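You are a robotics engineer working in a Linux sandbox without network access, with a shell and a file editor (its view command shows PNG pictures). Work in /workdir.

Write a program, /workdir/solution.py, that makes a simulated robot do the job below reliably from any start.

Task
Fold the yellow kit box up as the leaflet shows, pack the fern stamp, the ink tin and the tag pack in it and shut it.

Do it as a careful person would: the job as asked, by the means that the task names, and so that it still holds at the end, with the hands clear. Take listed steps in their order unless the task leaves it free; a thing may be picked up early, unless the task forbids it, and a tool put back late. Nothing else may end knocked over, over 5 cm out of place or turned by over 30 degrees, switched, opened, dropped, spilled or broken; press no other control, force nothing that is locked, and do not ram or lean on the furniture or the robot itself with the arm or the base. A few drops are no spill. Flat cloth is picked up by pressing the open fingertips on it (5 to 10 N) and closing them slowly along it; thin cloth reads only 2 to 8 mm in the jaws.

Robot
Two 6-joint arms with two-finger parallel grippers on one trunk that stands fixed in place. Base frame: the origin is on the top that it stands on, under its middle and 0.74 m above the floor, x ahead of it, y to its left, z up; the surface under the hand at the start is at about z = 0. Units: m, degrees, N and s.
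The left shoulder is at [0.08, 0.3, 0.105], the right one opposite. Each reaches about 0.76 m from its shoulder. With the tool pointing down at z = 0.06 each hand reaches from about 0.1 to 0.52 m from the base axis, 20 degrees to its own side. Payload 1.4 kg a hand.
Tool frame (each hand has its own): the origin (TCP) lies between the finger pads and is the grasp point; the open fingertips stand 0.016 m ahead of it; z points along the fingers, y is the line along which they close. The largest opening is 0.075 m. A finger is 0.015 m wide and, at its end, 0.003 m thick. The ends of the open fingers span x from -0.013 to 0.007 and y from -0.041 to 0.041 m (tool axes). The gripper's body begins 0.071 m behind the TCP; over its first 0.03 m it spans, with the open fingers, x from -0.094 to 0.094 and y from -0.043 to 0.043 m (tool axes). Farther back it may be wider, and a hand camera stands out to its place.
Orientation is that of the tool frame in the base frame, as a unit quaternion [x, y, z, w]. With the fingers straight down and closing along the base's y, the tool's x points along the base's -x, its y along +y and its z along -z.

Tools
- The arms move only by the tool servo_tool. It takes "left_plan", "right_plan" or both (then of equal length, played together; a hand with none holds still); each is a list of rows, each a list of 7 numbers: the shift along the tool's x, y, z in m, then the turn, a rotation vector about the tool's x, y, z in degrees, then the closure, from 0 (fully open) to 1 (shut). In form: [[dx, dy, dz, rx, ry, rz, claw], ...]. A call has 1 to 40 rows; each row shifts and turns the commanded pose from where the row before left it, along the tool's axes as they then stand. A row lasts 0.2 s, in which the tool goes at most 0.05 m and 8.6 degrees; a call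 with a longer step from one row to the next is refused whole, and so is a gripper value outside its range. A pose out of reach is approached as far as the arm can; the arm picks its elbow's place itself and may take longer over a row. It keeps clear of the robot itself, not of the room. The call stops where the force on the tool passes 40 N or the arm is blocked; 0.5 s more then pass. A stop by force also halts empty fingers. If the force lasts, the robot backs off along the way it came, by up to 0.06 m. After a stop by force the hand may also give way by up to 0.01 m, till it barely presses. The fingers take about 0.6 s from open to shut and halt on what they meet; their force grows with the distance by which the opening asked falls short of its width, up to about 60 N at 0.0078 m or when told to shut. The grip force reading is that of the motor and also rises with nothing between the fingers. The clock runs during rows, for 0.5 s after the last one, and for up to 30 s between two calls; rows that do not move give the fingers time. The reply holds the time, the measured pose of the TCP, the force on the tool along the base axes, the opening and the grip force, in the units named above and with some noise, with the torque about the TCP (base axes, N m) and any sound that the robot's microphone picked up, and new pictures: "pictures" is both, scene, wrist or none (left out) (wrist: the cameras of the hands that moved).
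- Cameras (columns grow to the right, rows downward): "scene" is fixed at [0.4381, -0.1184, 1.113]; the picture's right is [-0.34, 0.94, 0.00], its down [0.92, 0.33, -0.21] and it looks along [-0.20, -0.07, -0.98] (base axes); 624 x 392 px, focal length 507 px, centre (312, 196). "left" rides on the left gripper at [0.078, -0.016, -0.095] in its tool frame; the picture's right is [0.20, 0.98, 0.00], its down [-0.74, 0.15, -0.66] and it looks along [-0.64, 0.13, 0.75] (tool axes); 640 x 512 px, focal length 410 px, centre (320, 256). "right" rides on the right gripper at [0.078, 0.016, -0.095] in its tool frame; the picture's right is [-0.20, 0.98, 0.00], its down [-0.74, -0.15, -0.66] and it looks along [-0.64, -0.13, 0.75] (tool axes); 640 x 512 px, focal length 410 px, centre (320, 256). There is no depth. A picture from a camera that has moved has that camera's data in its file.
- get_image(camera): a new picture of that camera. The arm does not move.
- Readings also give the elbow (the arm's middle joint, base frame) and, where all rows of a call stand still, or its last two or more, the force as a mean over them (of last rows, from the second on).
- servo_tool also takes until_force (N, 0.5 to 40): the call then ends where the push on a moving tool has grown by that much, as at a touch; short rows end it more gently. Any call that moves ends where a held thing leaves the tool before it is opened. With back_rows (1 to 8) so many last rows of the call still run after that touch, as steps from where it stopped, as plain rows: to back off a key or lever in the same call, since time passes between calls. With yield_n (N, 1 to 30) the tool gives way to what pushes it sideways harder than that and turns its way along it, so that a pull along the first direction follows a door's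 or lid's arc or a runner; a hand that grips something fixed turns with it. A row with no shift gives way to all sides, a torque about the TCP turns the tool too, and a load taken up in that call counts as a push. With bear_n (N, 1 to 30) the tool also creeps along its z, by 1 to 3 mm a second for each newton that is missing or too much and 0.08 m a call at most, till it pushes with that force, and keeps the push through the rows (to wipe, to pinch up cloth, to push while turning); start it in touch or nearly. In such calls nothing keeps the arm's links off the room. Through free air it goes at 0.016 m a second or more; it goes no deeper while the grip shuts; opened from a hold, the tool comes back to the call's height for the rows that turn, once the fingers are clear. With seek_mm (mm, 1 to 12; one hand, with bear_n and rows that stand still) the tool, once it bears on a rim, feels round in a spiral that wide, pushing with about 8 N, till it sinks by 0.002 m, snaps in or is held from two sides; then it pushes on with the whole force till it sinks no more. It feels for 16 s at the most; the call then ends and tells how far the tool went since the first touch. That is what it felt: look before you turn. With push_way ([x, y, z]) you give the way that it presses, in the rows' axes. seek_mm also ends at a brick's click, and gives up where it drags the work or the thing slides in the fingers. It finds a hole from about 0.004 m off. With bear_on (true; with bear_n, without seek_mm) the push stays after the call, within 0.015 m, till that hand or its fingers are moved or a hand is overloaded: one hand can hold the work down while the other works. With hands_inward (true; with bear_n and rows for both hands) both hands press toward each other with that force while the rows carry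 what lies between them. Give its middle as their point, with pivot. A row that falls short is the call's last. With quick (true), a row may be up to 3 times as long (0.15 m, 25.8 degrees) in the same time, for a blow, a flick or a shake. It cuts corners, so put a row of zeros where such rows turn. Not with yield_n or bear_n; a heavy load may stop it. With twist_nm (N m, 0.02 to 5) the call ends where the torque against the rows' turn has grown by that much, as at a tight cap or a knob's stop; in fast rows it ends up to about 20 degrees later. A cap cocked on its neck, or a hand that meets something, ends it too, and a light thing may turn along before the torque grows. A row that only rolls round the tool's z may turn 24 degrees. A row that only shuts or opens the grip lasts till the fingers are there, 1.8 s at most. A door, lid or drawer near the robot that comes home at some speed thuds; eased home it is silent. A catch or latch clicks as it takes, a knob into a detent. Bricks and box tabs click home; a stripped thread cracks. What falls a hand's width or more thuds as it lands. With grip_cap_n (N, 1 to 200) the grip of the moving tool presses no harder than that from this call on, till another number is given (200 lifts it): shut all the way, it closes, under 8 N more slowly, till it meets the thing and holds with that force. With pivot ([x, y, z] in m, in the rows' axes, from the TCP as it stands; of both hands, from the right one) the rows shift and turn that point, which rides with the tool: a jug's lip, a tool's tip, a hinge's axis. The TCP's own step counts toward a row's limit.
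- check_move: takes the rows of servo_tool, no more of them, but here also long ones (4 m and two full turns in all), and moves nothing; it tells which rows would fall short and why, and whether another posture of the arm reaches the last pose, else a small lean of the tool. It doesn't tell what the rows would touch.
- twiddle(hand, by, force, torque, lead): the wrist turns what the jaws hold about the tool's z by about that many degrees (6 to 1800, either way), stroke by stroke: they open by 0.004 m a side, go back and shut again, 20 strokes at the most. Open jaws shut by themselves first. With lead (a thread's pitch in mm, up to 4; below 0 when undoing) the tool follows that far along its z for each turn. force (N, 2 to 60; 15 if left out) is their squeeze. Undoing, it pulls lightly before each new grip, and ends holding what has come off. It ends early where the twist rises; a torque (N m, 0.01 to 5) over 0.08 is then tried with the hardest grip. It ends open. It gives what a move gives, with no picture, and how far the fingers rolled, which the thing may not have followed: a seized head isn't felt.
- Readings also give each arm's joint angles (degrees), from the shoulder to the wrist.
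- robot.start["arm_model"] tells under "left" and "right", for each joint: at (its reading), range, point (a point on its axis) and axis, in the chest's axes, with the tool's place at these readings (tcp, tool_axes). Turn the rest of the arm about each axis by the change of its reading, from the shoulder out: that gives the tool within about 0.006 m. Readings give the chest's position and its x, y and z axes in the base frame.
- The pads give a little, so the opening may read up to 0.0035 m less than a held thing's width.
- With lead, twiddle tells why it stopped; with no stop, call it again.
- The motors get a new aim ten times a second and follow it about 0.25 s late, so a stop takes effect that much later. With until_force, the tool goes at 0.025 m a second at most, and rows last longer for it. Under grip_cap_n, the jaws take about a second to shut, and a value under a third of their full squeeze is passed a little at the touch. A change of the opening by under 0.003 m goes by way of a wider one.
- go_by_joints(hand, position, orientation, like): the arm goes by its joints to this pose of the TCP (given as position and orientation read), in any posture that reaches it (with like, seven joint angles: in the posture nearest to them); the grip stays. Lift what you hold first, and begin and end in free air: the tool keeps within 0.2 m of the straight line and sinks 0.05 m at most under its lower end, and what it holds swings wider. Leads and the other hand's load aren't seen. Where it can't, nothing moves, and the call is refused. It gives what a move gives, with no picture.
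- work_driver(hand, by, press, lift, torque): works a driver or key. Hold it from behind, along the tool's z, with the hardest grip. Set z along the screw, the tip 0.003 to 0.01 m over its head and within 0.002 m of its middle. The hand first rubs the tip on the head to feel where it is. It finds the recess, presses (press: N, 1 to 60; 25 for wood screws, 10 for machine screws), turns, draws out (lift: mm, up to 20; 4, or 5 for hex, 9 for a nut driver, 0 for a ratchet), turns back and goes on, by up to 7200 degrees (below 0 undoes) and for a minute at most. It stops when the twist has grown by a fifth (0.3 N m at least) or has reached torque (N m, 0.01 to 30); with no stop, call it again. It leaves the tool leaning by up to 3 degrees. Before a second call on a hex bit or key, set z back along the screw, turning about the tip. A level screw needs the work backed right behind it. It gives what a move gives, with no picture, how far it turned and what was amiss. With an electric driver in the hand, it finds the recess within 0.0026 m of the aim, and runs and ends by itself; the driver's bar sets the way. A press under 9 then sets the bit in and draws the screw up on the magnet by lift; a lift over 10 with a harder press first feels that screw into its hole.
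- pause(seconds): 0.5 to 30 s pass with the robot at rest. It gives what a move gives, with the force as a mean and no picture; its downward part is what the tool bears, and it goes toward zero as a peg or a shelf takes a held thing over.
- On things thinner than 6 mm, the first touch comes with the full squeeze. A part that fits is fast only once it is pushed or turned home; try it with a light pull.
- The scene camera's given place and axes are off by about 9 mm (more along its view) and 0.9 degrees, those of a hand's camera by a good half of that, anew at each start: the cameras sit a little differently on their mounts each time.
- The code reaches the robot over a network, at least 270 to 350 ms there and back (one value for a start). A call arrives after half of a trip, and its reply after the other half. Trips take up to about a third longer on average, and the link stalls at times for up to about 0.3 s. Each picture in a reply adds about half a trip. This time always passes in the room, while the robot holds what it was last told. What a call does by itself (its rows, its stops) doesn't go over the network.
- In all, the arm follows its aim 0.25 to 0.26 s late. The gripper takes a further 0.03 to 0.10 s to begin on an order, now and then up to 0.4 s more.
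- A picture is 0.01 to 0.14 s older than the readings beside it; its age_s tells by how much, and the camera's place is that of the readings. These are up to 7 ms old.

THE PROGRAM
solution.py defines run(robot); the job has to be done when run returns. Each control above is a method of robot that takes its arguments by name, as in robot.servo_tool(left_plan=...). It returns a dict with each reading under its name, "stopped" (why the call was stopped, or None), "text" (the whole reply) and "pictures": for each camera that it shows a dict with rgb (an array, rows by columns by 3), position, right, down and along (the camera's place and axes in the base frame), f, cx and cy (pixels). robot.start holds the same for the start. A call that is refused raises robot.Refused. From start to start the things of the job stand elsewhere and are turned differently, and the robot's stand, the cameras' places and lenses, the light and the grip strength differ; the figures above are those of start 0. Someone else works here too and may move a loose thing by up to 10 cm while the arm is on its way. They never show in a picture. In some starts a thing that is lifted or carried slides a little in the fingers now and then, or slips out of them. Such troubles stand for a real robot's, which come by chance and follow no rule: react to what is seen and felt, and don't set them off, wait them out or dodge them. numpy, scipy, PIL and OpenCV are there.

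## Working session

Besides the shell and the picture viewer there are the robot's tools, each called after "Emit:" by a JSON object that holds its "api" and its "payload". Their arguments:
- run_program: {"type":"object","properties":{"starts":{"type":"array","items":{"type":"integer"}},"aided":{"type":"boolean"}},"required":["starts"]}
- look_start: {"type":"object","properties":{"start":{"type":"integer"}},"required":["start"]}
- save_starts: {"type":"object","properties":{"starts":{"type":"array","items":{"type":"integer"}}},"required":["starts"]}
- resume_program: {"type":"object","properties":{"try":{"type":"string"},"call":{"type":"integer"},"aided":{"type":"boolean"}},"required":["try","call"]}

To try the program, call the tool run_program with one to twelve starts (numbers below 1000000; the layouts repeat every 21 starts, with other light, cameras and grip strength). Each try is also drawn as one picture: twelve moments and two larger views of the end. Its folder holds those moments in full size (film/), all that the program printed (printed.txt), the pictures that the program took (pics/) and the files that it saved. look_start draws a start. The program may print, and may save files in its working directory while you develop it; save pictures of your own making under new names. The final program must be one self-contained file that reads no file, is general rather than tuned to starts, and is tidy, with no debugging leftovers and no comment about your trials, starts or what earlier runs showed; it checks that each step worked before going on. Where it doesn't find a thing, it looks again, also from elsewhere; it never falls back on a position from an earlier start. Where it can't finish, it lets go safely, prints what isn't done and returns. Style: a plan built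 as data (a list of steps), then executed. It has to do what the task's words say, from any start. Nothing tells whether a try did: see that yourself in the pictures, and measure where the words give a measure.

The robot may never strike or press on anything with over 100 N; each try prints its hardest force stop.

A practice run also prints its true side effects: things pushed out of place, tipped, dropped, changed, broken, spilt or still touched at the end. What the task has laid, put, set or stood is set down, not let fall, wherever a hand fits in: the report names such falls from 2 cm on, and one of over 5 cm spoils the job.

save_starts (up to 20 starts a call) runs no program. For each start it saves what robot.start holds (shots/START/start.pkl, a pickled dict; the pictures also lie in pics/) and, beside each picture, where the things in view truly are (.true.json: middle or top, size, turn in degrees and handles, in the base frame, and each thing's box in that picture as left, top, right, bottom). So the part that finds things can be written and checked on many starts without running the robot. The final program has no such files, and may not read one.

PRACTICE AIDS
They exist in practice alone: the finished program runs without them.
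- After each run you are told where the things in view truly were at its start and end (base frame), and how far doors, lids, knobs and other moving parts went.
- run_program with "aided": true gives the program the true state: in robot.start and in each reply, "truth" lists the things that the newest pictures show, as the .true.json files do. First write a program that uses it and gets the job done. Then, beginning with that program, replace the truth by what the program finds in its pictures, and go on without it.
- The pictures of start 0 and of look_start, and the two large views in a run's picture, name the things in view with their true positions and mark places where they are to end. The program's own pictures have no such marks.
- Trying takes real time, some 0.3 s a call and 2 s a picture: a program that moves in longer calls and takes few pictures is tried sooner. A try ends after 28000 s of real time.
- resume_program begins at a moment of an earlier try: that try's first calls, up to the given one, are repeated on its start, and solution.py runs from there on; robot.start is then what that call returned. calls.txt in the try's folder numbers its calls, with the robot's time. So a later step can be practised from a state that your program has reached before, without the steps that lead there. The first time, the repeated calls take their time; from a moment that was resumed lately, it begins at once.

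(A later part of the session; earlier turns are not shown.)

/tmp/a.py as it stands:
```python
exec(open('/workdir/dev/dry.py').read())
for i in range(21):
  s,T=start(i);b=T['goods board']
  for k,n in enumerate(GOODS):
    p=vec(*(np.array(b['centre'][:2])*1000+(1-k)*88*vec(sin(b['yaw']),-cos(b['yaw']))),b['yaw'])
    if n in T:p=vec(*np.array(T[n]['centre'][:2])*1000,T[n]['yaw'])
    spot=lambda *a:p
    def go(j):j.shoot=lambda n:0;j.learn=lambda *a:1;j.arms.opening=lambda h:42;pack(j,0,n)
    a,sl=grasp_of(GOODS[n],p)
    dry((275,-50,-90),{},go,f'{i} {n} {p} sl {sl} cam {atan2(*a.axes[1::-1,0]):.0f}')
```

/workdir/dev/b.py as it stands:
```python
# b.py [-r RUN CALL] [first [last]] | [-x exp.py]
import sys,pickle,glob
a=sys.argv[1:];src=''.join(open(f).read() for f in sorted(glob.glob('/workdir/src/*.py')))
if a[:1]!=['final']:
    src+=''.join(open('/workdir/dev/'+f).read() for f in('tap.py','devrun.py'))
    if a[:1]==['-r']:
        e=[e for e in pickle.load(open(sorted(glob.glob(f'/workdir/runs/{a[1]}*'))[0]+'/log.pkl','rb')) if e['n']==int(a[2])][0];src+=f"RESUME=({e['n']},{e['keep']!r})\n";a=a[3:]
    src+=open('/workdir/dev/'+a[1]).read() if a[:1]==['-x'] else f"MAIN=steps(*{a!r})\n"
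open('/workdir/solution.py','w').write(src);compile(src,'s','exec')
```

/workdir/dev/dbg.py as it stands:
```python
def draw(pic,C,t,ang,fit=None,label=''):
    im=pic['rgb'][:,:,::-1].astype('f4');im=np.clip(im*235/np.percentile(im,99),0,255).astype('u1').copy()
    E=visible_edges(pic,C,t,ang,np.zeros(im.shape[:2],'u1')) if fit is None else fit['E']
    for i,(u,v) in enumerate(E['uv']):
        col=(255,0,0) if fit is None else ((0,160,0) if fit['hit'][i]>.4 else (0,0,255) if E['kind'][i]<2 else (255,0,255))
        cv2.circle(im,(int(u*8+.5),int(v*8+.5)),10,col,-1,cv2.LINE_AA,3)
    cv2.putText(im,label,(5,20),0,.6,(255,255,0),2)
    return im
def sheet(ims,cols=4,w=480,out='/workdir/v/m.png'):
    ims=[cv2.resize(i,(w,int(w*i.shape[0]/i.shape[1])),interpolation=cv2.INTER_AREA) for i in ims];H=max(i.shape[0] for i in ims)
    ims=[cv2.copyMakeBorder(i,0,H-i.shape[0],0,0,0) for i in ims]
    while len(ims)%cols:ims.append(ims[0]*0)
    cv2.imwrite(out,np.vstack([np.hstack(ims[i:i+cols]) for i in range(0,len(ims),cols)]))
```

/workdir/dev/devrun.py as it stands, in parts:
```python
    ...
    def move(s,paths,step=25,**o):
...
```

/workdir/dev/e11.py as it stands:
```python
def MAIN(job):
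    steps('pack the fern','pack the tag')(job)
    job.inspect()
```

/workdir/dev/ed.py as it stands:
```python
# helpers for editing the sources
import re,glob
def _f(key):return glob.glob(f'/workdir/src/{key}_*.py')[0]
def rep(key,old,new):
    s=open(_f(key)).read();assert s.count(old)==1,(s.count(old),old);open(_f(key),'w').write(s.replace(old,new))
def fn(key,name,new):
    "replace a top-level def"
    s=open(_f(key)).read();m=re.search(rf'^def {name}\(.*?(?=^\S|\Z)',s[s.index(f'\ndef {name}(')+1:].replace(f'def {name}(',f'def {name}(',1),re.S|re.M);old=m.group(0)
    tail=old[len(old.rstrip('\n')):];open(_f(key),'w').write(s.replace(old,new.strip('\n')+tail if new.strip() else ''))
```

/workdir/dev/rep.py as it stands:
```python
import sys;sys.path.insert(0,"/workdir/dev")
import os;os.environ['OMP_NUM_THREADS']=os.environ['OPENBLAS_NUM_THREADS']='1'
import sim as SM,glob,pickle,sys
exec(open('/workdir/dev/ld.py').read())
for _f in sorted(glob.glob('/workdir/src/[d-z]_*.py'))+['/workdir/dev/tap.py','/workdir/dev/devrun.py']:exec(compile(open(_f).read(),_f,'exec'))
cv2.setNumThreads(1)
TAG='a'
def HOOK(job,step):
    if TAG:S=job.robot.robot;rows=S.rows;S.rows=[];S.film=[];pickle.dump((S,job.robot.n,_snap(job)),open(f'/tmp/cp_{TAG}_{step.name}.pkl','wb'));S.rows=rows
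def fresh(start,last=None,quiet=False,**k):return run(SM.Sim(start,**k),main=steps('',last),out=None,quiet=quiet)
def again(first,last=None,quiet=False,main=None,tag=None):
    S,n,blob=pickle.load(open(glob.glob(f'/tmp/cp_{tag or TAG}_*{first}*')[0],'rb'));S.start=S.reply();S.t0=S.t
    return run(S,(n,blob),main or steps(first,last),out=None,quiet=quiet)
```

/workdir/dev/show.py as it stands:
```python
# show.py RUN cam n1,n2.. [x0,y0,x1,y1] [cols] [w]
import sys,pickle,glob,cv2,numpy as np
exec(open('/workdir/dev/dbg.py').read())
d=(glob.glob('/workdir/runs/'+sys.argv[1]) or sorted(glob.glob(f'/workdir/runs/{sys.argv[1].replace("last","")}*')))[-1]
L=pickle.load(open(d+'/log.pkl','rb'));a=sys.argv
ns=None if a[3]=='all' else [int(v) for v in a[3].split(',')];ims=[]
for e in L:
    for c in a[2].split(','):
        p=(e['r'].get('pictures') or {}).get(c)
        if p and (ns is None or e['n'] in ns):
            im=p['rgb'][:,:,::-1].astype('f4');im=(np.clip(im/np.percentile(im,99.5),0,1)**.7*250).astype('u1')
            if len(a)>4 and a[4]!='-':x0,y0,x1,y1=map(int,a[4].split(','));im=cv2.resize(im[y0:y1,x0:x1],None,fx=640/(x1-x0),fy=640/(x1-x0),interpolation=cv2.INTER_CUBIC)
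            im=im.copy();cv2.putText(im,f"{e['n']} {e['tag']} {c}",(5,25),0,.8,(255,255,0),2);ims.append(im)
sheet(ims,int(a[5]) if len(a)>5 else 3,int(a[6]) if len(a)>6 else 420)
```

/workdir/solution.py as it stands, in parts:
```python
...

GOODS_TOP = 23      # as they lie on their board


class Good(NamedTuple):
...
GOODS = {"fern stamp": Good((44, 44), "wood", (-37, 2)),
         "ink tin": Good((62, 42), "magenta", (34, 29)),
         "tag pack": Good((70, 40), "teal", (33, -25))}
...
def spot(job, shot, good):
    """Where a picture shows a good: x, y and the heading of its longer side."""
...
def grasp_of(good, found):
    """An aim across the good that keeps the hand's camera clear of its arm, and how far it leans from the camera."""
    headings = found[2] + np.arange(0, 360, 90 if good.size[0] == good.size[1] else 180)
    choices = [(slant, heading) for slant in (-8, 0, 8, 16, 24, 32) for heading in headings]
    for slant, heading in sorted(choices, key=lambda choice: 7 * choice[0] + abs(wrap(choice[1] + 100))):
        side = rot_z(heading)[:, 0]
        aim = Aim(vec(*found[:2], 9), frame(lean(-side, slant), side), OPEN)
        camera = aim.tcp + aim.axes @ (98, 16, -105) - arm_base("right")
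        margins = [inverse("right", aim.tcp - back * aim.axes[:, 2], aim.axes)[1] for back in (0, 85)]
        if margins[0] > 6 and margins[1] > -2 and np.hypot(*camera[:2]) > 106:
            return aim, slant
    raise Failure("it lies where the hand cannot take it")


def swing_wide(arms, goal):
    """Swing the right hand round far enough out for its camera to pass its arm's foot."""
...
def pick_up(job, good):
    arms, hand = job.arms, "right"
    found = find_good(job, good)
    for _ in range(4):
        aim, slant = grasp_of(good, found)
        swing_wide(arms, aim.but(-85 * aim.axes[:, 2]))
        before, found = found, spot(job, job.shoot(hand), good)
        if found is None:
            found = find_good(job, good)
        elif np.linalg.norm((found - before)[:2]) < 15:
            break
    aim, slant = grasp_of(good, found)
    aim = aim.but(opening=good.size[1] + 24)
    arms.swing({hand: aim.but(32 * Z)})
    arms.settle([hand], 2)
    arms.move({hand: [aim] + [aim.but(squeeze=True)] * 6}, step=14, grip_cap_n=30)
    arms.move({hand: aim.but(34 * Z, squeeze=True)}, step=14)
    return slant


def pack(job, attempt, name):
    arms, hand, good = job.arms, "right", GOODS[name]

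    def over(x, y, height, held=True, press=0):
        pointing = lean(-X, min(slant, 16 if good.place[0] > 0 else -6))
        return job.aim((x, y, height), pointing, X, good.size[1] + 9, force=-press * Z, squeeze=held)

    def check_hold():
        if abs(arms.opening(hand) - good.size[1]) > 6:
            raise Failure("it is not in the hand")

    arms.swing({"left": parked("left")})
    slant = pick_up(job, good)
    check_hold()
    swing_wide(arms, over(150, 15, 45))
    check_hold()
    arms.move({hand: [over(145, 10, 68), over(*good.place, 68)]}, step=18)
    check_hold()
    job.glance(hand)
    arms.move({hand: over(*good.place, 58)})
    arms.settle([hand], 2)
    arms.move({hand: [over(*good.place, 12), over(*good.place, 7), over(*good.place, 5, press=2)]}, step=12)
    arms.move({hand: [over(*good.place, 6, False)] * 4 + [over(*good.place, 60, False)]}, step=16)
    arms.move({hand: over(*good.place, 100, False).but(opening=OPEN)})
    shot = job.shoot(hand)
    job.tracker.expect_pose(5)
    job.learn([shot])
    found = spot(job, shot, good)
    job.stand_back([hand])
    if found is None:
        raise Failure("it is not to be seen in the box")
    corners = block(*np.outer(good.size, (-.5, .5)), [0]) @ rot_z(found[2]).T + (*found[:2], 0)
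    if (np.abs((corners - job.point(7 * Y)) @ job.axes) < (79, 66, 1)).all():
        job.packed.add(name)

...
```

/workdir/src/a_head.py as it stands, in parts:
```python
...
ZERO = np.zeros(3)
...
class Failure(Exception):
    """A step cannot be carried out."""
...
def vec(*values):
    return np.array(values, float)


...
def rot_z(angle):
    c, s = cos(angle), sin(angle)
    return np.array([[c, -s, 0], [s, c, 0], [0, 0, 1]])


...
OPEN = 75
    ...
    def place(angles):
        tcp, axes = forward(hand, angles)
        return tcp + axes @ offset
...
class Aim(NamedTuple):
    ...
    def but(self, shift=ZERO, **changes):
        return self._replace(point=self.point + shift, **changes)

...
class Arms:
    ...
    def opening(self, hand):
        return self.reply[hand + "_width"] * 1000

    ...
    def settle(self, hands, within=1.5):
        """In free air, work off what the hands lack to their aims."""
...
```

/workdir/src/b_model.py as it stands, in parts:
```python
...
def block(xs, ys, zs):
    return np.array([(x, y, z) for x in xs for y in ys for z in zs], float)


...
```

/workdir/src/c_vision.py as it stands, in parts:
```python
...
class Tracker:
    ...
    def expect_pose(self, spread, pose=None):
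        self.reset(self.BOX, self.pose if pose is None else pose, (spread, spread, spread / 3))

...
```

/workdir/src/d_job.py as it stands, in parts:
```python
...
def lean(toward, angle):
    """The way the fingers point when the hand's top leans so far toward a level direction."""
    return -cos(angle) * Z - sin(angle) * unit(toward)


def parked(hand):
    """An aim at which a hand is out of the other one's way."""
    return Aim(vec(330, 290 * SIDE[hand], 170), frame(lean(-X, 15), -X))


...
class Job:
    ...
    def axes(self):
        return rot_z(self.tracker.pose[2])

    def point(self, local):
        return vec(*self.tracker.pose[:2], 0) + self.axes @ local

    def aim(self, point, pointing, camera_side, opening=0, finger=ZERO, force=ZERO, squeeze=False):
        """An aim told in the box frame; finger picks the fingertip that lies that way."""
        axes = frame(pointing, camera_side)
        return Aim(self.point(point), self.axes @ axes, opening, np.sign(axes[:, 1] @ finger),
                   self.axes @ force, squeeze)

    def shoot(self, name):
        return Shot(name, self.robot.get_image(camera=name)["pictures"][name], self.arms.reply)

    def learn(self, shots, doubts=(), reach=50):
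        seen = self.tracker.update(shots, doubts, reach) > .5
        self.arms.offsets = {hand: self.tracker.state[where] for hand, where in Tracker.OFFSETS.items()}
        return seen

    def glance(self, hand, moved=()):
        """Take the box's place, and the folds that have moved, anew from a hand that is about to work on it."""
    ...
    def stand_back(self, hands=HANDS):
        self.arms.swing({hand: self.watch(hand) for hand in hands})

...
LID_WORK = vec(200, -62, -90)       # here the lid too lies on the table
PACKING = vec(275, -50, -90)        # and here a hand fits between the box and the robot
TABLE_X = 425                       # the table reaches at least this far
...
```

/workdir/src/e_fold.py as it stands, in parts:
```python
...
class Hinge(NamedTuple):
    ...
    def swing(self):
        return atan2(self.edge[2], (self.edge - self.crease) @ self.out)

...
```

View /workdir/v/m.png

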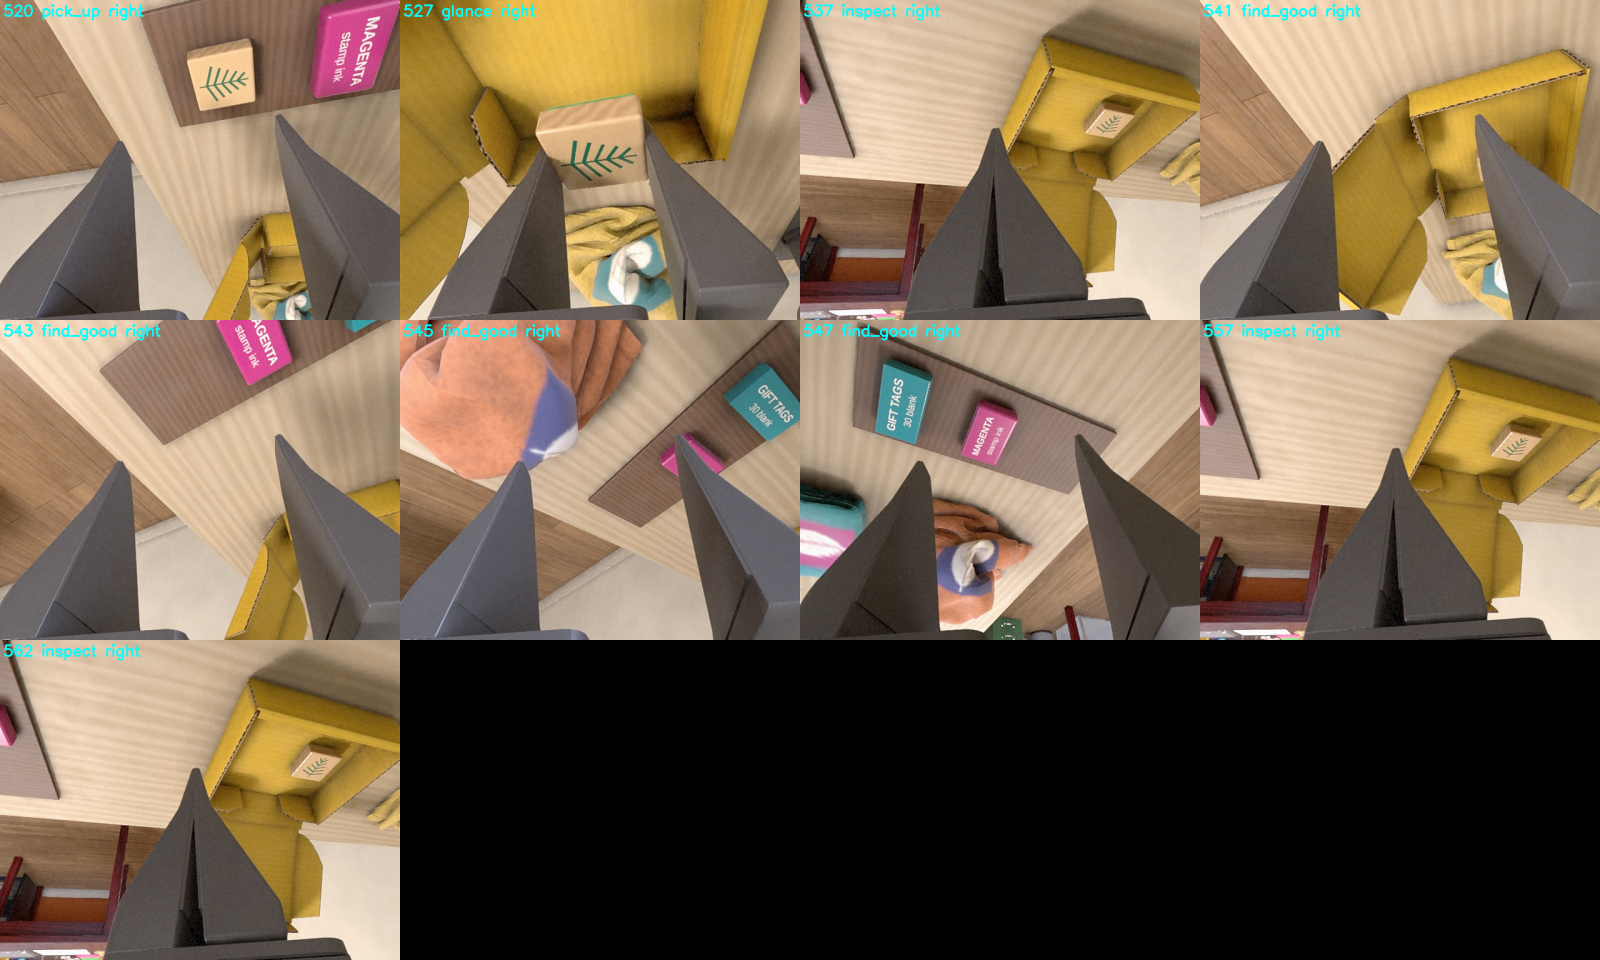

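```bash
cd /workdir; cat > /tmp/p.py <<'EOF'
exec(open('/workdir/dev/ed.py').read())
rep('g','''    arms.move({hand: aim.but(34 * Z, squeeze=True)}, step=14)
    return slant
''','''    arms.move({hand: aim.but(34 * Z, squeeze=True)}, step=14)
    return aim, slant


def set_down(arms, aim):
    """Lower what the right hand holds till it rests, let go of it and rise."""
    held = aim.but(squeeze=True)
    arms.move({"right": [held.but(6 * Z), held.but(Z), held.but(-Z, force=-2 * Z)]}, step=12)
    arms.move({"right": [aim] * 4 + [aim.but(55 * Z)]}, step=16)


def look_into_box(job, name):
    """Note whether a good lies in the box."""
    good = GOODS[name]
    job.arms.swing({"right": job.aim((good.place[0] - 25, 0, 115), lean(-X, 5), X, OPEN)})
    shot = job.shoot("right")
    job.tracker.expect_pose(5)
    job.learn([shot])
    found = spot(job, shot, good)
    job.stand_back(["right"])
    if found is not None:
        corners = block(*np.outer(good.size, (-.5, .5)), [0]) @ rot_z(found[2]).T + (*found[:2], 0)
        if (np.abs((corners - job.point(7 * Y)) @ job.axes) < (82, 68, 1)).all():
            job.packed.add(name)
''')
fn('g','pack','''def pack(job, attempt, name):
    arms, hand, good = job.arms, "right", GOODS[name]

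    def over(x, y, height):
        pointing = lean(-X, min(slant, 16 if good.place[0] > 0 else -6))
        return job.aim((x, y, height), pointing, X, good.size[1] + 9, squeeze=True)

    def check_hold():
        if abs(arms.opening(hand) - good.size[1]) > 6:
            raise Failure("it is not in the hand")

    arms.swing({"left": parked("left")})
    if attempt:
        look_into_box(job, name)
    if name in job.packed:
        return
    grasp, slant = pick_up(job, good)
    try:
        check_hold()
        swing_wide(arms, over(150, 15, 45))
        check_hold()
        job.glance("scene")
    except Failure:
        if arms.opening(hand) > 5:
            swing_wide(arms, grasp.but(34 * Z, squeeze=True))
            set_down(arms, grasp)
        raise
    arms.move({hand: [over(145, 10, 64), over(*good.place, 64), over(*good.place, 52)]}, step=18)
    check_hold()
    arms.settle([hand], 2)
    set_down(arms, over(*good.place, 6).but(squeeze=False))
    arms.move({hand: over(*good.place, 100).but(squeeze=False)})
    look_into_box(job, name)
''')
EOF
python3 /tmp/p.py;  python3 dev/b.py -r 058 515 -x e11.py
```

```text
(no output)
```

Emit:
{"api": "resume_program", "payload": {"try": "058_start7", "call": 515, "aided": true}}

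```text
start 7: the program ran to its end; ended at 1132 s after 48 calls; force stops 0; side effects: none; picture: runs/060_start7/film.png
truly, at the start (base frame, m): yellow kit box middle [0.264, -0.109, 0.002], turned 32.0 degrees; fern stamp middle [0.378, -0.389, 0.015], turned 90.0 degrees; yellow kit box inside top [0.263, -0.108, 0.003], turned 32.0 degrees; ink tin middle [0.29, -0.39, 0.015], turned 90.0 degrees; tag pack middle [0.202, -0.39, 0.015], turned 90.0 degrees; yellow kit box inner wall middle [0.346, -0.241, 0.002], turned to 0.0 degrees (shut 90.0, open 0.0); yellow t-shirt middle [0.3, 0.234, 0.032], its own corners (two of the hem, then the upper outer ends) [[0.332, 0.212, 0.001], [0.332, 0.232, 0.003], [0.284, 0.324, 0.001], [0.364, 0.172, 0.006]], the middle of its top edge [0.189, 0.2, 0.004], 21% lying open; yellow kit box wall top middle [0.332, -0.218, 0.002], turned to -0.0 degrees (shut 90.0, open 0.0); yellow kit box front wall middle [0.317, -0.195, 0.002], turned to -0.0 degrees (shut 90.0, open 0.0); goods board middle [0.29, -0.39, 0.003], turned 90.0 degrees; yellow kit box right front ear middle [0.412, -0.138, 0.002], turned to -0.0 degrees (shut 90.0, open 0.0); yellow kit box left front ear middle [0.224, -0.255, 0.002], turned to -0.0 degrees (shut 90.0, open 0.0); yellow kit box right lid wing middle [0.243, 0.113, 0.002], turned to 0.0 degrees (shut 90.0, open 0.0); yellow kit box right side middle [0.357, -0.051, 0.002], turned to 0.0 degrees (shut 90.0, open 0.0); yellow kit box left side middle [0.17, -0.168, 0.002], turned to 0.0 degrees (shut 90.0, open 0.0); yellow kit box right back ear middle [0.304, 0.034, 0.002], turned to 0.0 degrees (shut 90.0, open 0.0)
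truly, at the end (base frame, m): yellow kit box middle [0.281, -0.053, 0.002], turned -94.0 degrees; fern stamp middle [0.285, -0.014, 0.012], turned 88.0 degrees; yellow kit box inside top [0.283, -0.053, 0.003], turned -94.0 degrees; ink tin middle [0.29, -0.39, 0.015], turned 90.0 degrees; tag pack middle [0.202, -0.39, 0.015], turned 90.0 degrees; yellow kit box right side middle [0.276, -0.14, 0.026], turned to 90.2 degrees (shut 90.0, open 0.0); yellow t-shirt middle [0.3, 0.234, 0.032], its own corners (two of the hem, then the upper outer ends) [[0.332, 0.212, 0.001], [0.332, 0.232, 0.003], [0.284, 0.324, 0.001], [0.364, 0.172, 0.006]], the middle of its top edge [0.188, 0.2, 0.004], 21% lying open; yellow kit box wall top middle [0.207, -0.049, 0.05], turned to 80.2 degrees (shut 90.0, open 0.0); yellow kit box left side middle [0.286, 0.033, 0.026], turned to 91.2 degrees (shut 90.0, open 0.0); yellow kit box left front ear middle [0.211, 0.008, 0.025], turned to 89.6 degrees (shut 90.0, open 0.0); yellow kit box inner wall middle [0.211, -0.049, 0.027], turned to 98.8 degrees (shut 90.0, open 0.0); yellow kit box front wall middle [0.204, -0.049, 0.026], turned to 89.5 degrees (shut 90.0, open 0.0); yellow kit box right back ear middle [0.351, -0.117, 0.025], turned to 88.7 degrees (shut 90.0, open 0.0); yellow kit box left lid wing middle [0.423, 0.03, 0.107], turned to 58.6 degrees (shut 90.0, open 0.0); yellow kit box right lid wing middle [0.413, -0.155, 0.106], turned to 52.0 degrees (shut 90.0, open 0.0); yellow kit box left back ear middle [0.357, 0.001, 0.025], turned to 90.5 degrees (shut 90.0, open 0.0)
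truly, parts that move: yellow kit box inner wall turns from 90 (shut) to 0 (open) degrees: 0 at the start, 0 to 98.8 on the way, 98.8 at the end; yellow kit box wall top turns from 90 (shut) to 0 (open) degrees: -0 at the start, -0 to 80.2 on the way, 80.2 at the end; yellow kit box front wall turns from 90 (shut) to 0 (open) degrees: -0 at the start, -0 to 89.5 on the way, 89.5 at the end; yellow kit box right front ear turns from 90 (shut) to 0 (open) degrees: -0 at the start, -0 to -0 on the way, -0 at the end; yellow kit box left front ear turns from 90 (shut) to 0 (open) degrees: -0 at the start, -0 to 89.6 on the way, 89.6 at the end; yellow kit box right lid wing turns from 90 (shut) to 0 (open) degrees: 0 at the start, 0 to 52 on the way, 52 at the end; yellow kit box right side turns from 90 (shut) to 0 (open) degrees: 0 at the start, 0 to 90.2 on the way, 90.2 at the end; yellow kit box left side turns from 90 (shut) to 0 (open) degrees: 0 at the start, 0 to 91.2 on the way, 91.2 at the end
```

```bash
cd /workdir; ./o; python3 dev/show.py 060 right all - 4 400
```

```text
runs/060_start7
== @515 pack the fern stamp
#523 pick_up t1073 rF0,0,1 w43  stamp=376,-388,16,93,1  
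#524 pick_up t1074 rF0,0,0 w43  stamp=378,-389,48,93,1  
#525 swing_wide t1077 rF1,0,0 w43  stamp=288,-204,54,87,1  
   @526 see1 0.87 -7.0,2.6,0.9
#527 pack t1081 rF0,-1,-1 w43  stamp=278,-20,57,88,2  
#528 settle t1082 rF-2,-1,-1 w43  stamp=281,-15,56,88,2  
#529 settle t1083 rF-1,0,-1 w43  stamp=282,-14,58,88,2  
#530 set_down t1085 rF0,0,4 w43  stamp=285,-14,13,88,1  
   @534 see1 0.79 -5.9,3.5,0.4
   @538 see1 0.80 -6.4,3.8,0.4
pack the fern stamp: it is not to be seen
   @558 see3 0.94 -6.2,3.3,0.7
NOT DONE pack the fern stamp
   @563 see3 0.94 -6.3,3.2,0.7
== @563 end t=1130.3
```

```bash
cd /workdir; sed -n 1,140p src/c_vision.py; cat dev/lg.py | head -20; ls dev
```

```text
# ---------------------------------------------------------------- pictures

class Camera(NamedTuple):
    axes: np.ndarray        # rows: right, down, along
    place: np.ndarray
    focal: float
    centre: np.ndarray

    def project(self, points):
        local = (points - self.place) @ self.axes.T
        return local[..., :2] / np.maximum(local[..., 2:], 1) * self.focal + self.centre

    def carried(self, axes, shift):
        """This camera after a turn about the origin and a shift."""
        return self._replace(axes=self.axes @ axes.T, place=axes @ self.place + shift)

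    def within(self, axes, origin):
        """This camera as told in another frame."""
        return self.carried(axes.T, -axes.T @ origin)

    def nudged(self, error, pivot=None):
        pivot = self.place if pivot is None else pivot
        axes = turn(error[3:])
        return self.carried(axes, pivot - axes @ pivot + error[:3])

    def cover(self, shape, pieces):
        """The pixels that these convex pieces cover."""
        mask = np.zeros(shape, "u1")
        for piece in pieces:
            piece = piece[(piece - self.place) @ self.axes[2] > 8]
            if len(piece) > 2:
                cv2.fillConvexPoly(mask, cv2.convexHull(self.project(piece).clip(-4000, 4000).round().astype("i4")), 1)
        return mask


class Shot:
    """A picture with the readings that go with it."""

    def __init__(self, name, picture, reply):
        self.name = name
        self.camera = Camera(orthonormal(np.array([picture[key] for key in ("right", "down", "along")])),
                             np.array(picture["position"]) * 1000, picture["f"],
                             vec(picture["cx"], picture["cy"]) - .5)
        self.joints = {hand: read_joints(reply, hand) for hand in HANDS}
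        self.openings = {hand: reply[hand + "_width"] * 1000 for hand in HANDS}
        self.rgb = cv2.GaussianBlur(np.asarray(picture["rgb"], "f4"), (0, 0), .7)
        red, green, blue = cv2.split(self.rgb)
        self.yellow = np.clip(((np.minimum(red, green * 1.2) - blue) / (red + 6) - .42) / .2, 0, 1)
        self.light = (red + green) / 2 + 4
        self.hidden = np.zeros(self.light.shape, "u1")


def sample(image, pixels):
    pixels = pixels.astype("f4")
    return cv2.remap(image, pixels[..., 0], pixels[..., 1], cv2.INTER_LINEAR, borderMode=cv2.BORDER_REPLICATE)


def grown(mask, pixels):
    return cv2.dilate(mask.astype("u1"), cv2.getStructuringElement(cv2.MORPH_ELLIPSE, (2 * pixels + 1,) * 2))


# ---------------------------------------------------------------- fitting edges

OUTLINE, CUT, SHADE = range(3)      # card before the room, a cut edge before card, card before card


class Edges(NamedTuple):
    pixels: np.ndarray
    normals: np.ndarray
    weights: np.ndarray
    kinds: np.ndarray
    points: np.ndarray = None       # in the flat blank
    panels: np.ndarray = None


def first_card(frames, eye, points, own, margin=0):
    """The share of the way from the eye to each point at which another panel is met."""
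    nearest = np.full(len(points), np.inf)
    for index, (name, (axes, shift)) in enumerate(frames.items()):
        start, rays = (eye - shift) @ axes, (points - eye) @ axes
        normals, limits = HULLS[name]
        for face in (-CARD / 2, CARD / 2):
            share = (face - start[2]) / np.where(np.abs(rays[:, 2]) < 1e-9, 1e-9, rays[:, 2])
            spots = start[:2] + share[:, None] * rays[:, :2]
            met = (share > 0) & ((spots @ normals.T - limits).max(1) < margin) & (own != index)
            nearest = np.where(met, np.minimum(nearest, share), nearest)
    return nearest


def box_edges(shot, camera, folds):
    """The edges of the box that a camera, told in the box frame, should show."""
    frames = panel_frames(folds)
    parts = []
    for index, (name, (axes, shift)) in enumerate(frames.items()):
        rim = RIMS[name]
        flat = rim[:, :3] + Z * np.sign((camera.place - shift) @ axes[:, 2]) * CARD / 2
        parts.append((flat, flat @ axes.T + shift, rim[:, 3:6] @ axes.T, rim[:, 6:9] @ axes.T,
                      rim[:, 9] > 0, np.full(len(rim), index)))
    columns = [np.concatenate(column) for column in zip(*parts)]
    pixels = camera.project(columns[1])
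    seen = ((columns[1] - camera.place) @ camera.axes[2] > 25) \
        & (pixels > 3).all(1) & (pixels < np.array(shot.hidden.shape[::-1]) - 4).all(1)
    seen[seen] = shot.hidden[pixels[seen, 1].astype(int), pixels[seen, 0].astype(int)] == 0
    flat, points, along, out, crease, own, pixels = (column[seen] for column in columns + [pixels])

    distance = np.linalg.norm(points - camera.place, axis=1)
    scale = camera.focal / distance
    tangents = camera.project(points + along) - pixels
    lengths = np.linalg.norm(tangents, axis=1) + 1e-9
    normals = tangents[:, ::-1] * (1, -1) / lengths[:, None]
    breadth = ((camera.project(points + out) - pixels) * normals).sum(1)
    normals *= np.sign(breadth)[:, None]
    beyond = points + normals @ camera.axes[:2] * (4 + 2 / scale)[:, None]
    backed = np.isfinite(first_card(frames, camera.place, beyond, own))
    cut_width = (out * (camera.place - points)).sum(1) / distance * CARD * scale
    kinds = np.where(backed, np.where(cut_width > 1.2, CUT, SHADE), OUTLINE)
    seen = (first_card(frames, camera.place, points, own, .5) > 1 - 2.5 / distance) \
        & (np.abs(breadth) > .12 * scale) & ~(backed & crease)
    return Edges(*(column[seen] for column in (pixels, normals, np.minimum(1, lengths / 1.5), kinds, flat, own)))


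def profiles(image, edges, reach):
    """The image across each edge point."""
    pixels = edges.pixels[:, None] + edges.normals[:, None] * np.arange(-reach - 4, reach + 5)[:, None]
    aside = edges.normals[:, None, ::-1] * (-1.5, 1.5)
    return sum(sample(image, pixels + k * aside) for k in (-1, 0, 1)) / 3


def strongest(steps, belief):
    """The four likeliest edges of each profile: how likely each is, and where."""
    before, middle, after = steps[:, :-2], steps[:, 1:-1], steps[:, 2:]
    belief = np.minimum(2, belief[:, 1:-1]) * ((middle >= before) & (middle > after))
    fine = np.clip(.5 * (before - after) / np.minimum(before - 2 * middle + after, -1e-6), -.5, .5)
    places = np.arange(middle.shape[1]) - middle.shape[1] // 2 + fine
    best = np.argsort(-belief, 1)[:, :4]
    return np.take_along_axis(belief, best, 1).clip(0, 1), np.take_along_axis(places, best, 1)


def card_steps(shot, edges, reach):
# lg.py RUN a b [keys]: per call readings, in the estimated box frame
exec(open('/workdir/dev/rep.py').read().replace('import sim as SM,','import '))
d=(glob.glob('/workdir/runs/'+sys.argv[1]) or sorted(glob.glob(f'/workdir/runs/{sys.argv[1].replace("last","")}*')))[-1]
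L=pickle.load(open(d+'/log.pkl','rb'));f=lambda v,n=0:','.join(f'{a:.{n}f}' for a in np.round(v,n)+0)
for e in L:
    if int(sys.argv[2])<=e['n']<=int(sys.argv[3]) and 'left_position' in e['r']:
        j=_restore(e['keep'],None);A=j.arms;A.reply=e['r'];o=f"#{e['n']} {e['tag']}";B=j.axes;O=j.point(ZERO)
        for h in HANDS:
            if f' {h[0]}F' in e['line']:o+=f" |{h[0]} aim {f((A.aim[h].point-O)@B)} act {f((A.actual(h)-O)@B,1)} z {f((forward(h,A.true_joints(h))[1][:,2]@B*57.3)[:2])} F {f(A.force(h)@B)} w{A.opening(h):.1f} g{e['r'][h+'_grip_force']:.0f}"
        print(o,f(e['T']['box'][[0,1,3]]) if 'box' in e['T'] else '',*[f'{k}={e["T"].get(k,0):.0f}' for k in sys.argv[4:]])
b.py
c1.py
c2.py
c3.py
cal.pkl
cal.py
cl.py
d0.py
dbg.py
devrun.py
dry.py
e1.py
e10.py
e11.py
e2.py
e3.py
e4.py
e5.py
e6.py
e7.py
e9.py
ed.py
kin.py
ld.py
lg.py
lib0.py
lib1.py
mock.py
model.py
mont.py
refit.py
rep.py
ru.py
show.py
sim.py
t.py
t2.py
t3.py
t4.py
t5.py
tap.py
tr.py
tx.py
vision.py
x1.py
```

View /workdir/v/m.png

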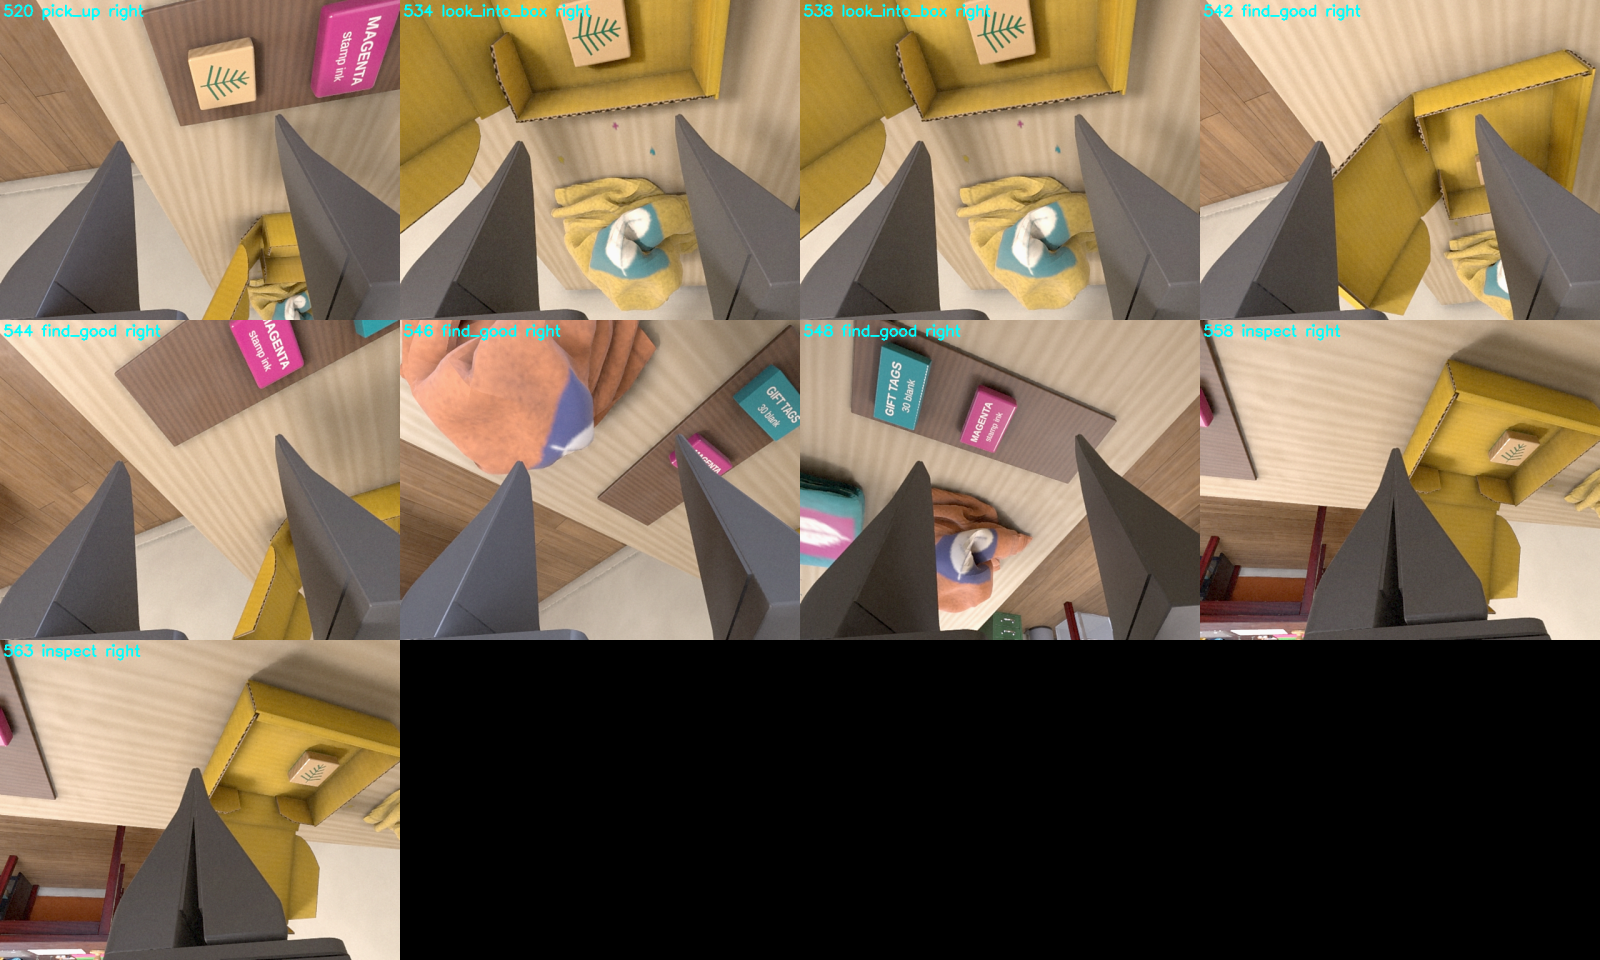

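```bash
cd /workdir; cat > /tmp/p.py <<'EOF'
exec(open('/workdir/dev/ed.py').read())
rep('g','job.aim((good.place[0] - 25, 0, 115), lean(-X, 5), X, OPEN)','job.aim((good.place[0] / 2 - 12, 0, 125), lean(-X, 24), X, OPEN)')
rep('g','swing_wide(arms, aim.but(-85 * aim.axes[:, 2]))','swing_wide(arms, aim.but(aim.axes @ PEEK))')
rep('g','aim.tcp - back * aim.axes[:, 2], aim.axes)[1] for back in (0, 85)]','aim.tcp + aim.axes @ shift, aim.axes)[1] for shift in (ZERO, PEEK)]')
rep('g','GOODS_TOP = 23      # as they lie on their board\n','GOODS_TOP = 23              # as they lie on their board\nPEEK = vec(15, 0, -85)      # from a grasp to where the hand\'s camera sees the good well, in tool axes\n')
EOF
python3 /tmp/p.py; python3 /tmp/a.py | sed 's/(275, -50, -90)//' | cut -c1-170 | grep -E 'FAIL|lean|camr|arms|mast|sl (16|24|32)'; python3 dev/b.py -r 058 515 -x e11.py
```

```text
0 fern stamp [ 366. -485.   89.] sl -8 cam 179  look_into_box leanr -21 
0 ink tin [ 278. -484.   89.] sl -8 cam 89  look_into_box leanr -18 
0 tag pack [ 190. -483.   89.] sl -8 cam 89  look_into_box leanr -18 
1 fern stamp [ 327. -405.  101.] sl -8 cam -169  look_into_box leanr -21 
1 ink tin [ 240. -422.  101.] sl -8 cam 101  look_into_box leanr -18 
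1 tag pack [ 154. -438.  101.] sl 8 cam 101  pick_up camr 110 ; look_into_box leanr -18 
2 fern stamp [ 325. -439.   84.] sl -8 cam -96  look_into_box leanr -21 
2 ink tin [ 237. -429.   84.] sl 0 cam -96  look_into_box leanr -18 
2 tag pack [ 150. -420.   84.] sl 16 cam -96  swing_wide leanr -4 ; pack leanr -2 ; look_into_box leanr -18 
3 fern stamp [ 338. -431.   91.] sl 0 cam -89  look_into_box leanr -21 
3 ink tin [ 250. -433.   91.] sl 8 cam -89  look_into_box leanr -18 
3 tag pack [ 162. -435.   91.] sl -8 cam 91  look_into_box leanr -18 
4 fern stamp [ 355. -437.   76.] sl -8 cam -104  look_into_box leanr -21 
4 ink tin [ 269. -416.   76.] sl -8 cam -104  look_into_box leanr -18 
4 tag pack [ 184. -394.   76.] sl -8 cam -104  swing_wide leanr -3 ; look_into_box leanr -18 
5 fern stamp [ 439. -330.   85.] sl -8 cam -95  look_into_box leanr -21 
5 ink tin [ 351. -322.   85.] sl -8 cam -95  look_into_box leanr -18 
5 tag pack [ 263. -314.   85.] sl -8 cam -95  look_into_box leanr -18 
6 fern stamp [ 337. -471.   87.] sl 0 cam -93  look_into_box leanr -21 
6 ink tin [ 249. -465.   87.] sl -8 cam 87  look_into_box leanr -18 
6 tag pack [ 161. -460.   87.] sl -8 cam 87  look_into_box leanr -18 
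7 fern stamp [ 378. -389.   90.] sl -8 cam -90  look_into_box leanr -21 
7 ink tin [ 290. -390.   90.] sl -8 cam -90  look_into_box leanr -18 
7 tag pack [ 202. -390.   90.] sl 0 cam -90  look_into_box leanr -18 
8 fern stamp [ 346. -433.   84.] sl -8 cam -96  look_into_box leanr -21 
8 ink tin [ 258. -424.   84.] sl 0 cam -96  look_into_box leanr -18 
8 tag pack [ 171. -414.   84.] sl 8 cam -96  look_into_box leanr -18 
9 fern stamp [ 301. -481.   72.] sl -8 cam -108  look_into_box leanr -21 
9 ink tin [ 217. -455.   72.] sl 0 cam -108  look_into_box leanr -18 
9 tag pack [ 133. -428.   72.] sl 8 cam -108  swing_wide leanr -4 ; look_into_box leanr -18 
10 fern stamp [ 402. -389.   90.] sl -8 cam -90  look_into_box leanr -21 
10 ink tin [ 314. -389.   90.] sl -8 cam -90  look_into_box leanr -18 
10 tag pack [ 226. -389.   90.] sl 0 cam -90  look_into_box leanr -18 
11 fern stamp [ 327. -436.   90.] sl 0 cam -90  look_into_box leanr -21 
11 ink tin [ 239. -437.   90.] sl 8 cam -90  look_into_box leanr -18 
11 tag pack [ 151. -437.   90.] sl -8 cam 90  swing_wide camr 107 ; pick_up camr 109 ; look_into_box leanr -18 
12 fern stamp [ 371. -436.   90.] sl -8 cam -90  look_into_box leanr -21 
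12 ink tin [ 283. -436.   90.] sl 8 cam -90  look_into_box leanr -18 
12 tag pack [ 195. -435.   90.] sl -8 cam 90  look_into_box leanr -18 
13 fern stamp [ 335. -438.   88.] sl -8 cam -92  look_into_box leanr -21 
13 ink tin [ 247. -435.   88.] sl 8 cam -92  look_into_box leanr -18 
13 tag pack [ 159. -432.   88.] sl -8 cam 88  look_into_box leanr -18 
14 fern stamp [ 349. -435.   92.] sl 0 cam -88  look_into_box leanr -21 
14 ink tin [ 261. -438.   92.] sl 8 cam -88  look_into_box leanr -18 
14 tag pack [ 173. -442.   92.] sl -8 cam 92  look_into_box leanr -18 
15 fern stamp [ 382. -492.   89.] sl -8 cam 179  look_into_box leanr -21 
15 ink tin [ 294. -490.   89.] sl -8 cam 89  look_into_box leanr -18 
15 tag pack [ 206. -488.   89.] sl -8 cam 89  look_into_box leanr -18 
16 fern stamp [ 303. -438.   89.] sl 0 cam -91  look_into_box leanr -21 
16 ink tin [ 215. -436.   89.] sl -8 cam 89  look_into_box leanr -18 
16 tag pack [ 127. -434.   89.] sl 24 cam -91  swing_wide leanr -18 ; pack leanr -2 ; look_into_box leanr -18 
17 fern stamp [ 306. -429.   92.] sl 0 cam -88  look_into_box leanr -21 
17 ink tin [ 218. -433.   92.] sl -8 cam 92  look_into_box leanr -18 
17 tag pack [ 130. -436.   92.] sl 24 cam -88  swing_wide leanr -21 ; pack leanr -2 ; look_into_box leanr -18 
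18 fern stamp [ 339. -434.   91.] sl 0 cam -89  look_into_box leanr -21 
18 ink tin [ 251. -435.   91.] sl 8 cam -89  look_into_box leanr -18 
18 tag pack [ 163. -436.   91.] sl -8 cam 91  look_into_box leanr -18 
19 fern stamp [ 364. -483.   89.] sl -8 cam 179  look_into_box leanr -21 
19 ink tin [ 276. -482.   89.] sl -8 cam 89  look_into_box leanr -18 
19 tag pack [ 188. -481.   89.] sl -8 cam 89  look_into_box leanr -18 
20 fern stamp [ 339. -431.   95.] sl -8 cam -175  look_into_box leanr -21 
20 ink tin [ 251. -438.   95.] sl -8 cam 95  look_into_box leanr -18 
20 tag pack [ 163. -446.   95.] sl -8 cam 95  swing_wide camr 107 ; look_into_box leanr -18 
```

Emit:
{"api": "resume_program", "payload": {"try": "058_start7", "call": 515, "aided": true}}

```text
start 7: the program ran to its end; ended at 1182 s after 77 calls; force stops 0; side effects: none; picture: runs/061_start7/film.png
truly, at the start (base frame, m): yellow kit box middle [0.264, -0.109, 0.002], turned 32.0 degrees; fern stamp middle [0.378, -0.389, 0.015], turned 90.0 degrees; yellow kit box inside top [0.263, -0.108, 0.003], turned 32.0 degrees; ink tin middle [0.29, -0.39, 0.015], turned 90.0 degrees; tag pack middle [0.202, -0.39, 0.015], turned 90.0 degrees; yellow kit box inner wall middle [0.346, -0.241, 0.002], turned to 0.0 degrees (shut 90.0, open 0.0); yellow t-shirt middle [0.3, 0.234, 0.032], its own corners (two of the hem, then the upper outer ends) [[0.332, 0.212, 0.001], [0.332, 0.232, 0.003], [0.284, 0.324, 0.001], [0.364, 0.172, 0.006]], the middle of its top edge [0.189, 0.2, 0.004], 21% lying open; yellow kit box wall top middle [0.332, -0.218, 0.002], turned to -0.0 degrees (shut 90.0, open 0.0); yellow kit box front wall middle [0.317, -0.195, 0.002], turned to -0.0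 degrees (shut 90.0, open 0.0); goods board middle [0.29, -0.39, 0.003], turned 90.0 degrees; yellow kit box right front ear middle [0.412, -0.138, 0.002], turned to -0.0 degrees (shut 90.0, open 0.0); yellow kit box left front ear middle [0.224, -0.255, 0.002], turned to -0.0 degrees (shut 90.0, open 0.0); yellow kit box right lid wing middle [0.243, 0.113, 0.002], turned to 0.0 degrees (shut 90.0, open 0.0); yellow kit box right side middle [0.357, -0.051, 0.002], turned to 0.0 degrees (shut 90.0, open 0.0); yellow kit box left side middle [0.17, -0.168, 0.002], turned to 0.0 degrees (shut 90.0, open 0.0); yellow kit box right back ear middle [0.304, 0.034, 0.002], turned to 0.0 degrees (shut 90.0, open 0.0)
truly, at the end (base frame, m): yellow kit box middle [0.279, -0.134, 0.002], turned -97.0 degrees; fern stamp middle [0.286, -0.091, 0.012], turned 82.0 degrees; yellow kit box inside top [0.281, -0.134, 0.003], turned -97.0 degrees; ink tin middle [0.331, -0.088, 0.02], turned 82.0 degrees; yellow kit box right side middle [0.268, -0.22, 0.026], turned to 90.0 degrees (shut 90.0, open 0.0); yellow kit box left side middle [0.29, -0.049, 0.026], turned to 90.6 degrees (shut 90.0, open 0.0); yellow kit box right lid wing middle [0.412, -0.245, 0.101], turned to 52.0 degrees (shut 90.0, open 0.0); yellow kit box left lid wing middle [0.434, -0.061, 0.102], turned to 58.6 degrees (shut 90.0, open 0.0); yellow kit box right back ear middle [0.346, -0.203, 0.025], turned to 86.6 degrees (shut 90.0, open 0.0); goods board middle [0.29, -0.39, 0.003], turned 90.0 degrees; yellow kit box left back ear middle [0.36, -0.085, 0.025], turned to 86.8 degrees (shut 90.0, open 0.0); yellow kit box wall top middle [0.206, -0.125, 0.05], turned to 80.2 degrees (shut 90.0, open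 0.0); yellow kit box inner wall middle [0.21, -0.126, 0.027], turned to 98.8 degrees (shut 90.0, open 0.0); yellow t-shirt middle [0.3, 0.234, 0.032], its own corners (two of the hem, then the upper outer ends) [[0.332, 0.212, 0.001], [0.332, 0.232, 0.003], [0.284, 0.324, 0.001], [0.364, 0.172, 0.006]], the middle of its top edge [0.188, 0.2, 0.004], 21% lying open; yellow kit box lid middle [0.434, -0.154, 0.09], turned to 12.6 degrees (shut 90.0, open 0.0); yellow kit box back wall middle [0.373, -0.146, 0.017], turned to 40.6 degrees (shut 90.0, open 0.0)
truly, parts that move: yellow kit box inner wall turns from 90 (shut) to 0 (open) degrees: 0 at the start, 0 to 98.8 on the way, 98.8 at the end; yellow kit box wall top turns from 90 (shut) to 0 (open) degrees: -0 at the start, -0 to 80.2 on the way, 80.2 at the end; yellow kit box front wall turns from 90 (shut) to 0 (open) degrees: -0 at the start, -0 to 89.5 on the way, 89.5 at the end; yellow kit box right front ear turns from 90 (shut) to 0 (open) degrees: -0 at the start, -0 to -0 on the way, -0 at the end; yellow kit box left front ear turns from 90 (shut) to 0 (open) degrees: -0 at the start, -0 to 89.6 on the way, 89.6 at the end; yellow kit box right lid wing turns from 90 (shut) to 0 (open) degrees: 0 at the start, 0 to 52 on the way, 52 at the end; yellow kit box right side turns from 90 (shut) to 0 (open) degrees: 0 at the start, 0 to 90.2 on the way, 90 at the end; yellow kit box left side turns from 90 (shut) to 0 (open) degrees: 0 at the start, 0 to 91.2 on the way, 90.6 at the end
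```

```bash
cd /workdir; ./o; python3 dev/show.py 061 right all - 4 400
```

```text
runs/061_start7
== @515 pack the fern stamp
#523 pick_up t1073 rF0,0,2 w43  stamp=375,-389,15,90,1  
#524 pick_up t1074 rF0,0,-1 w43  stamp=377,-390,47,90,1  
#525 swing_wide t1077 rF1,0,0 w43  stamp=288,-205,53,86,1  
   @526 see1 0.87 -7.0,2.6,1.0
#527 pack t1081 rF0,0,0 w43  stamp=279,-19,57,87,1  
#528 settle t1082 rF0,-1,-1 w43  stamp=280,-17,53,87,3  
#529 settle t1083 rF-1,0,0 w43  stamp=283,-16,54,87,2  
#531 set_down t1086 rF1,0,3 w43  stamp=286,-12,12,87,1  
   @535 see1 0.69 -7.0,2.2,0.1
== @536 pack the ink tin
#547 pick_up t1111 rF-1,0,-1 w41  tin=291,-390,47,91,0  
#548 swing_wide t1112 rF-1,0,-1 w41  tin=305,-395,47,91,0  
#549 swing_wide t1115 rF0,0,-1 w41  tin=295,-195,50,85,1  
#550 swing_wide t1116 rF0,0,0 w41  tin=285,-201,52,85,1  
   @551 see1 0.86 -6.9,3.0,0.8
#552 pack t1119 rF-1,0,0 w41  tin=301,-82,58,86,1  
#553 settle t1120 rF0,0,0 w41  tin=305,-87,54,86,1  
#554 settle t1121 rF0,-1,-1 w41  tin=308,-85,57,86,0  
#555 set_down t1123 rF0,1,0 w41  tin=309,-84,13,87,1  
   @559 see1 0.66 -7.4,1.4,0.5
   @563 see1 0.65 -7.6,1.4,0.6
#571 pick_up t1152 rF0,0,3 w41  tin=311,-85,12,87,0 RBE=87  
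#572 pick_up t1153 rF0,0,-1 w41  tin=312,-84,45,87,0  
#573 swing_wide t1155 rF1,1,0 w41  stamp=283,-103,12,80,0 tin=293,-203,54,86,0 box=274,-147,2,-99,0 BW=42  
   @574 see1 0.10 -0.6,95.4,5.6 L~17(13)
#575 swing_wide t1157 rF-1,-1,-1 w41  stamp=284,-93,12,83,0 tin=312,-88,47,87,0 box=276,-136,2,-97,0  
#576 set_down t1159 rF-1,-1,15 w41  tin=313,-87,29,87,0  
#577 set_down t1161 rF0,0,0 w66  stamp=286,-91,12,82,0 tin=331,-88,20,82,26 box=279,-134,2,-97,0 LBE=87  
pack the ink tin: the box is not where it was
   @587 see3 0.16 -5.6,82.4,3.6 L~17(13)
   @587 see3 0.10 117.0,-16.0,175.0 L~17(13)
NOT DONE pack the ink tin
   @592 see3 0.11 117.0,-16.0,175.0 L~17(13)
   @592 see3 0.12 117.0,-19.0,178.0 L~17(13)
Traceback (most recent call last):
  File "solution.py", line 1809, in run
    try:(main or steps())(job)
        ~~~~~~~~~~~~~~~~~^^^^^
  File "solution.py", line 1845, in MAIN
    job.inspect()
    ~~~~~~~~~~~^^
  File "solution.py", line 951, in inspect
    raise Failure("the box cannot be made out")
<run_path>.Failure: the box cannot be made out

== @592 end t=1180.0
```

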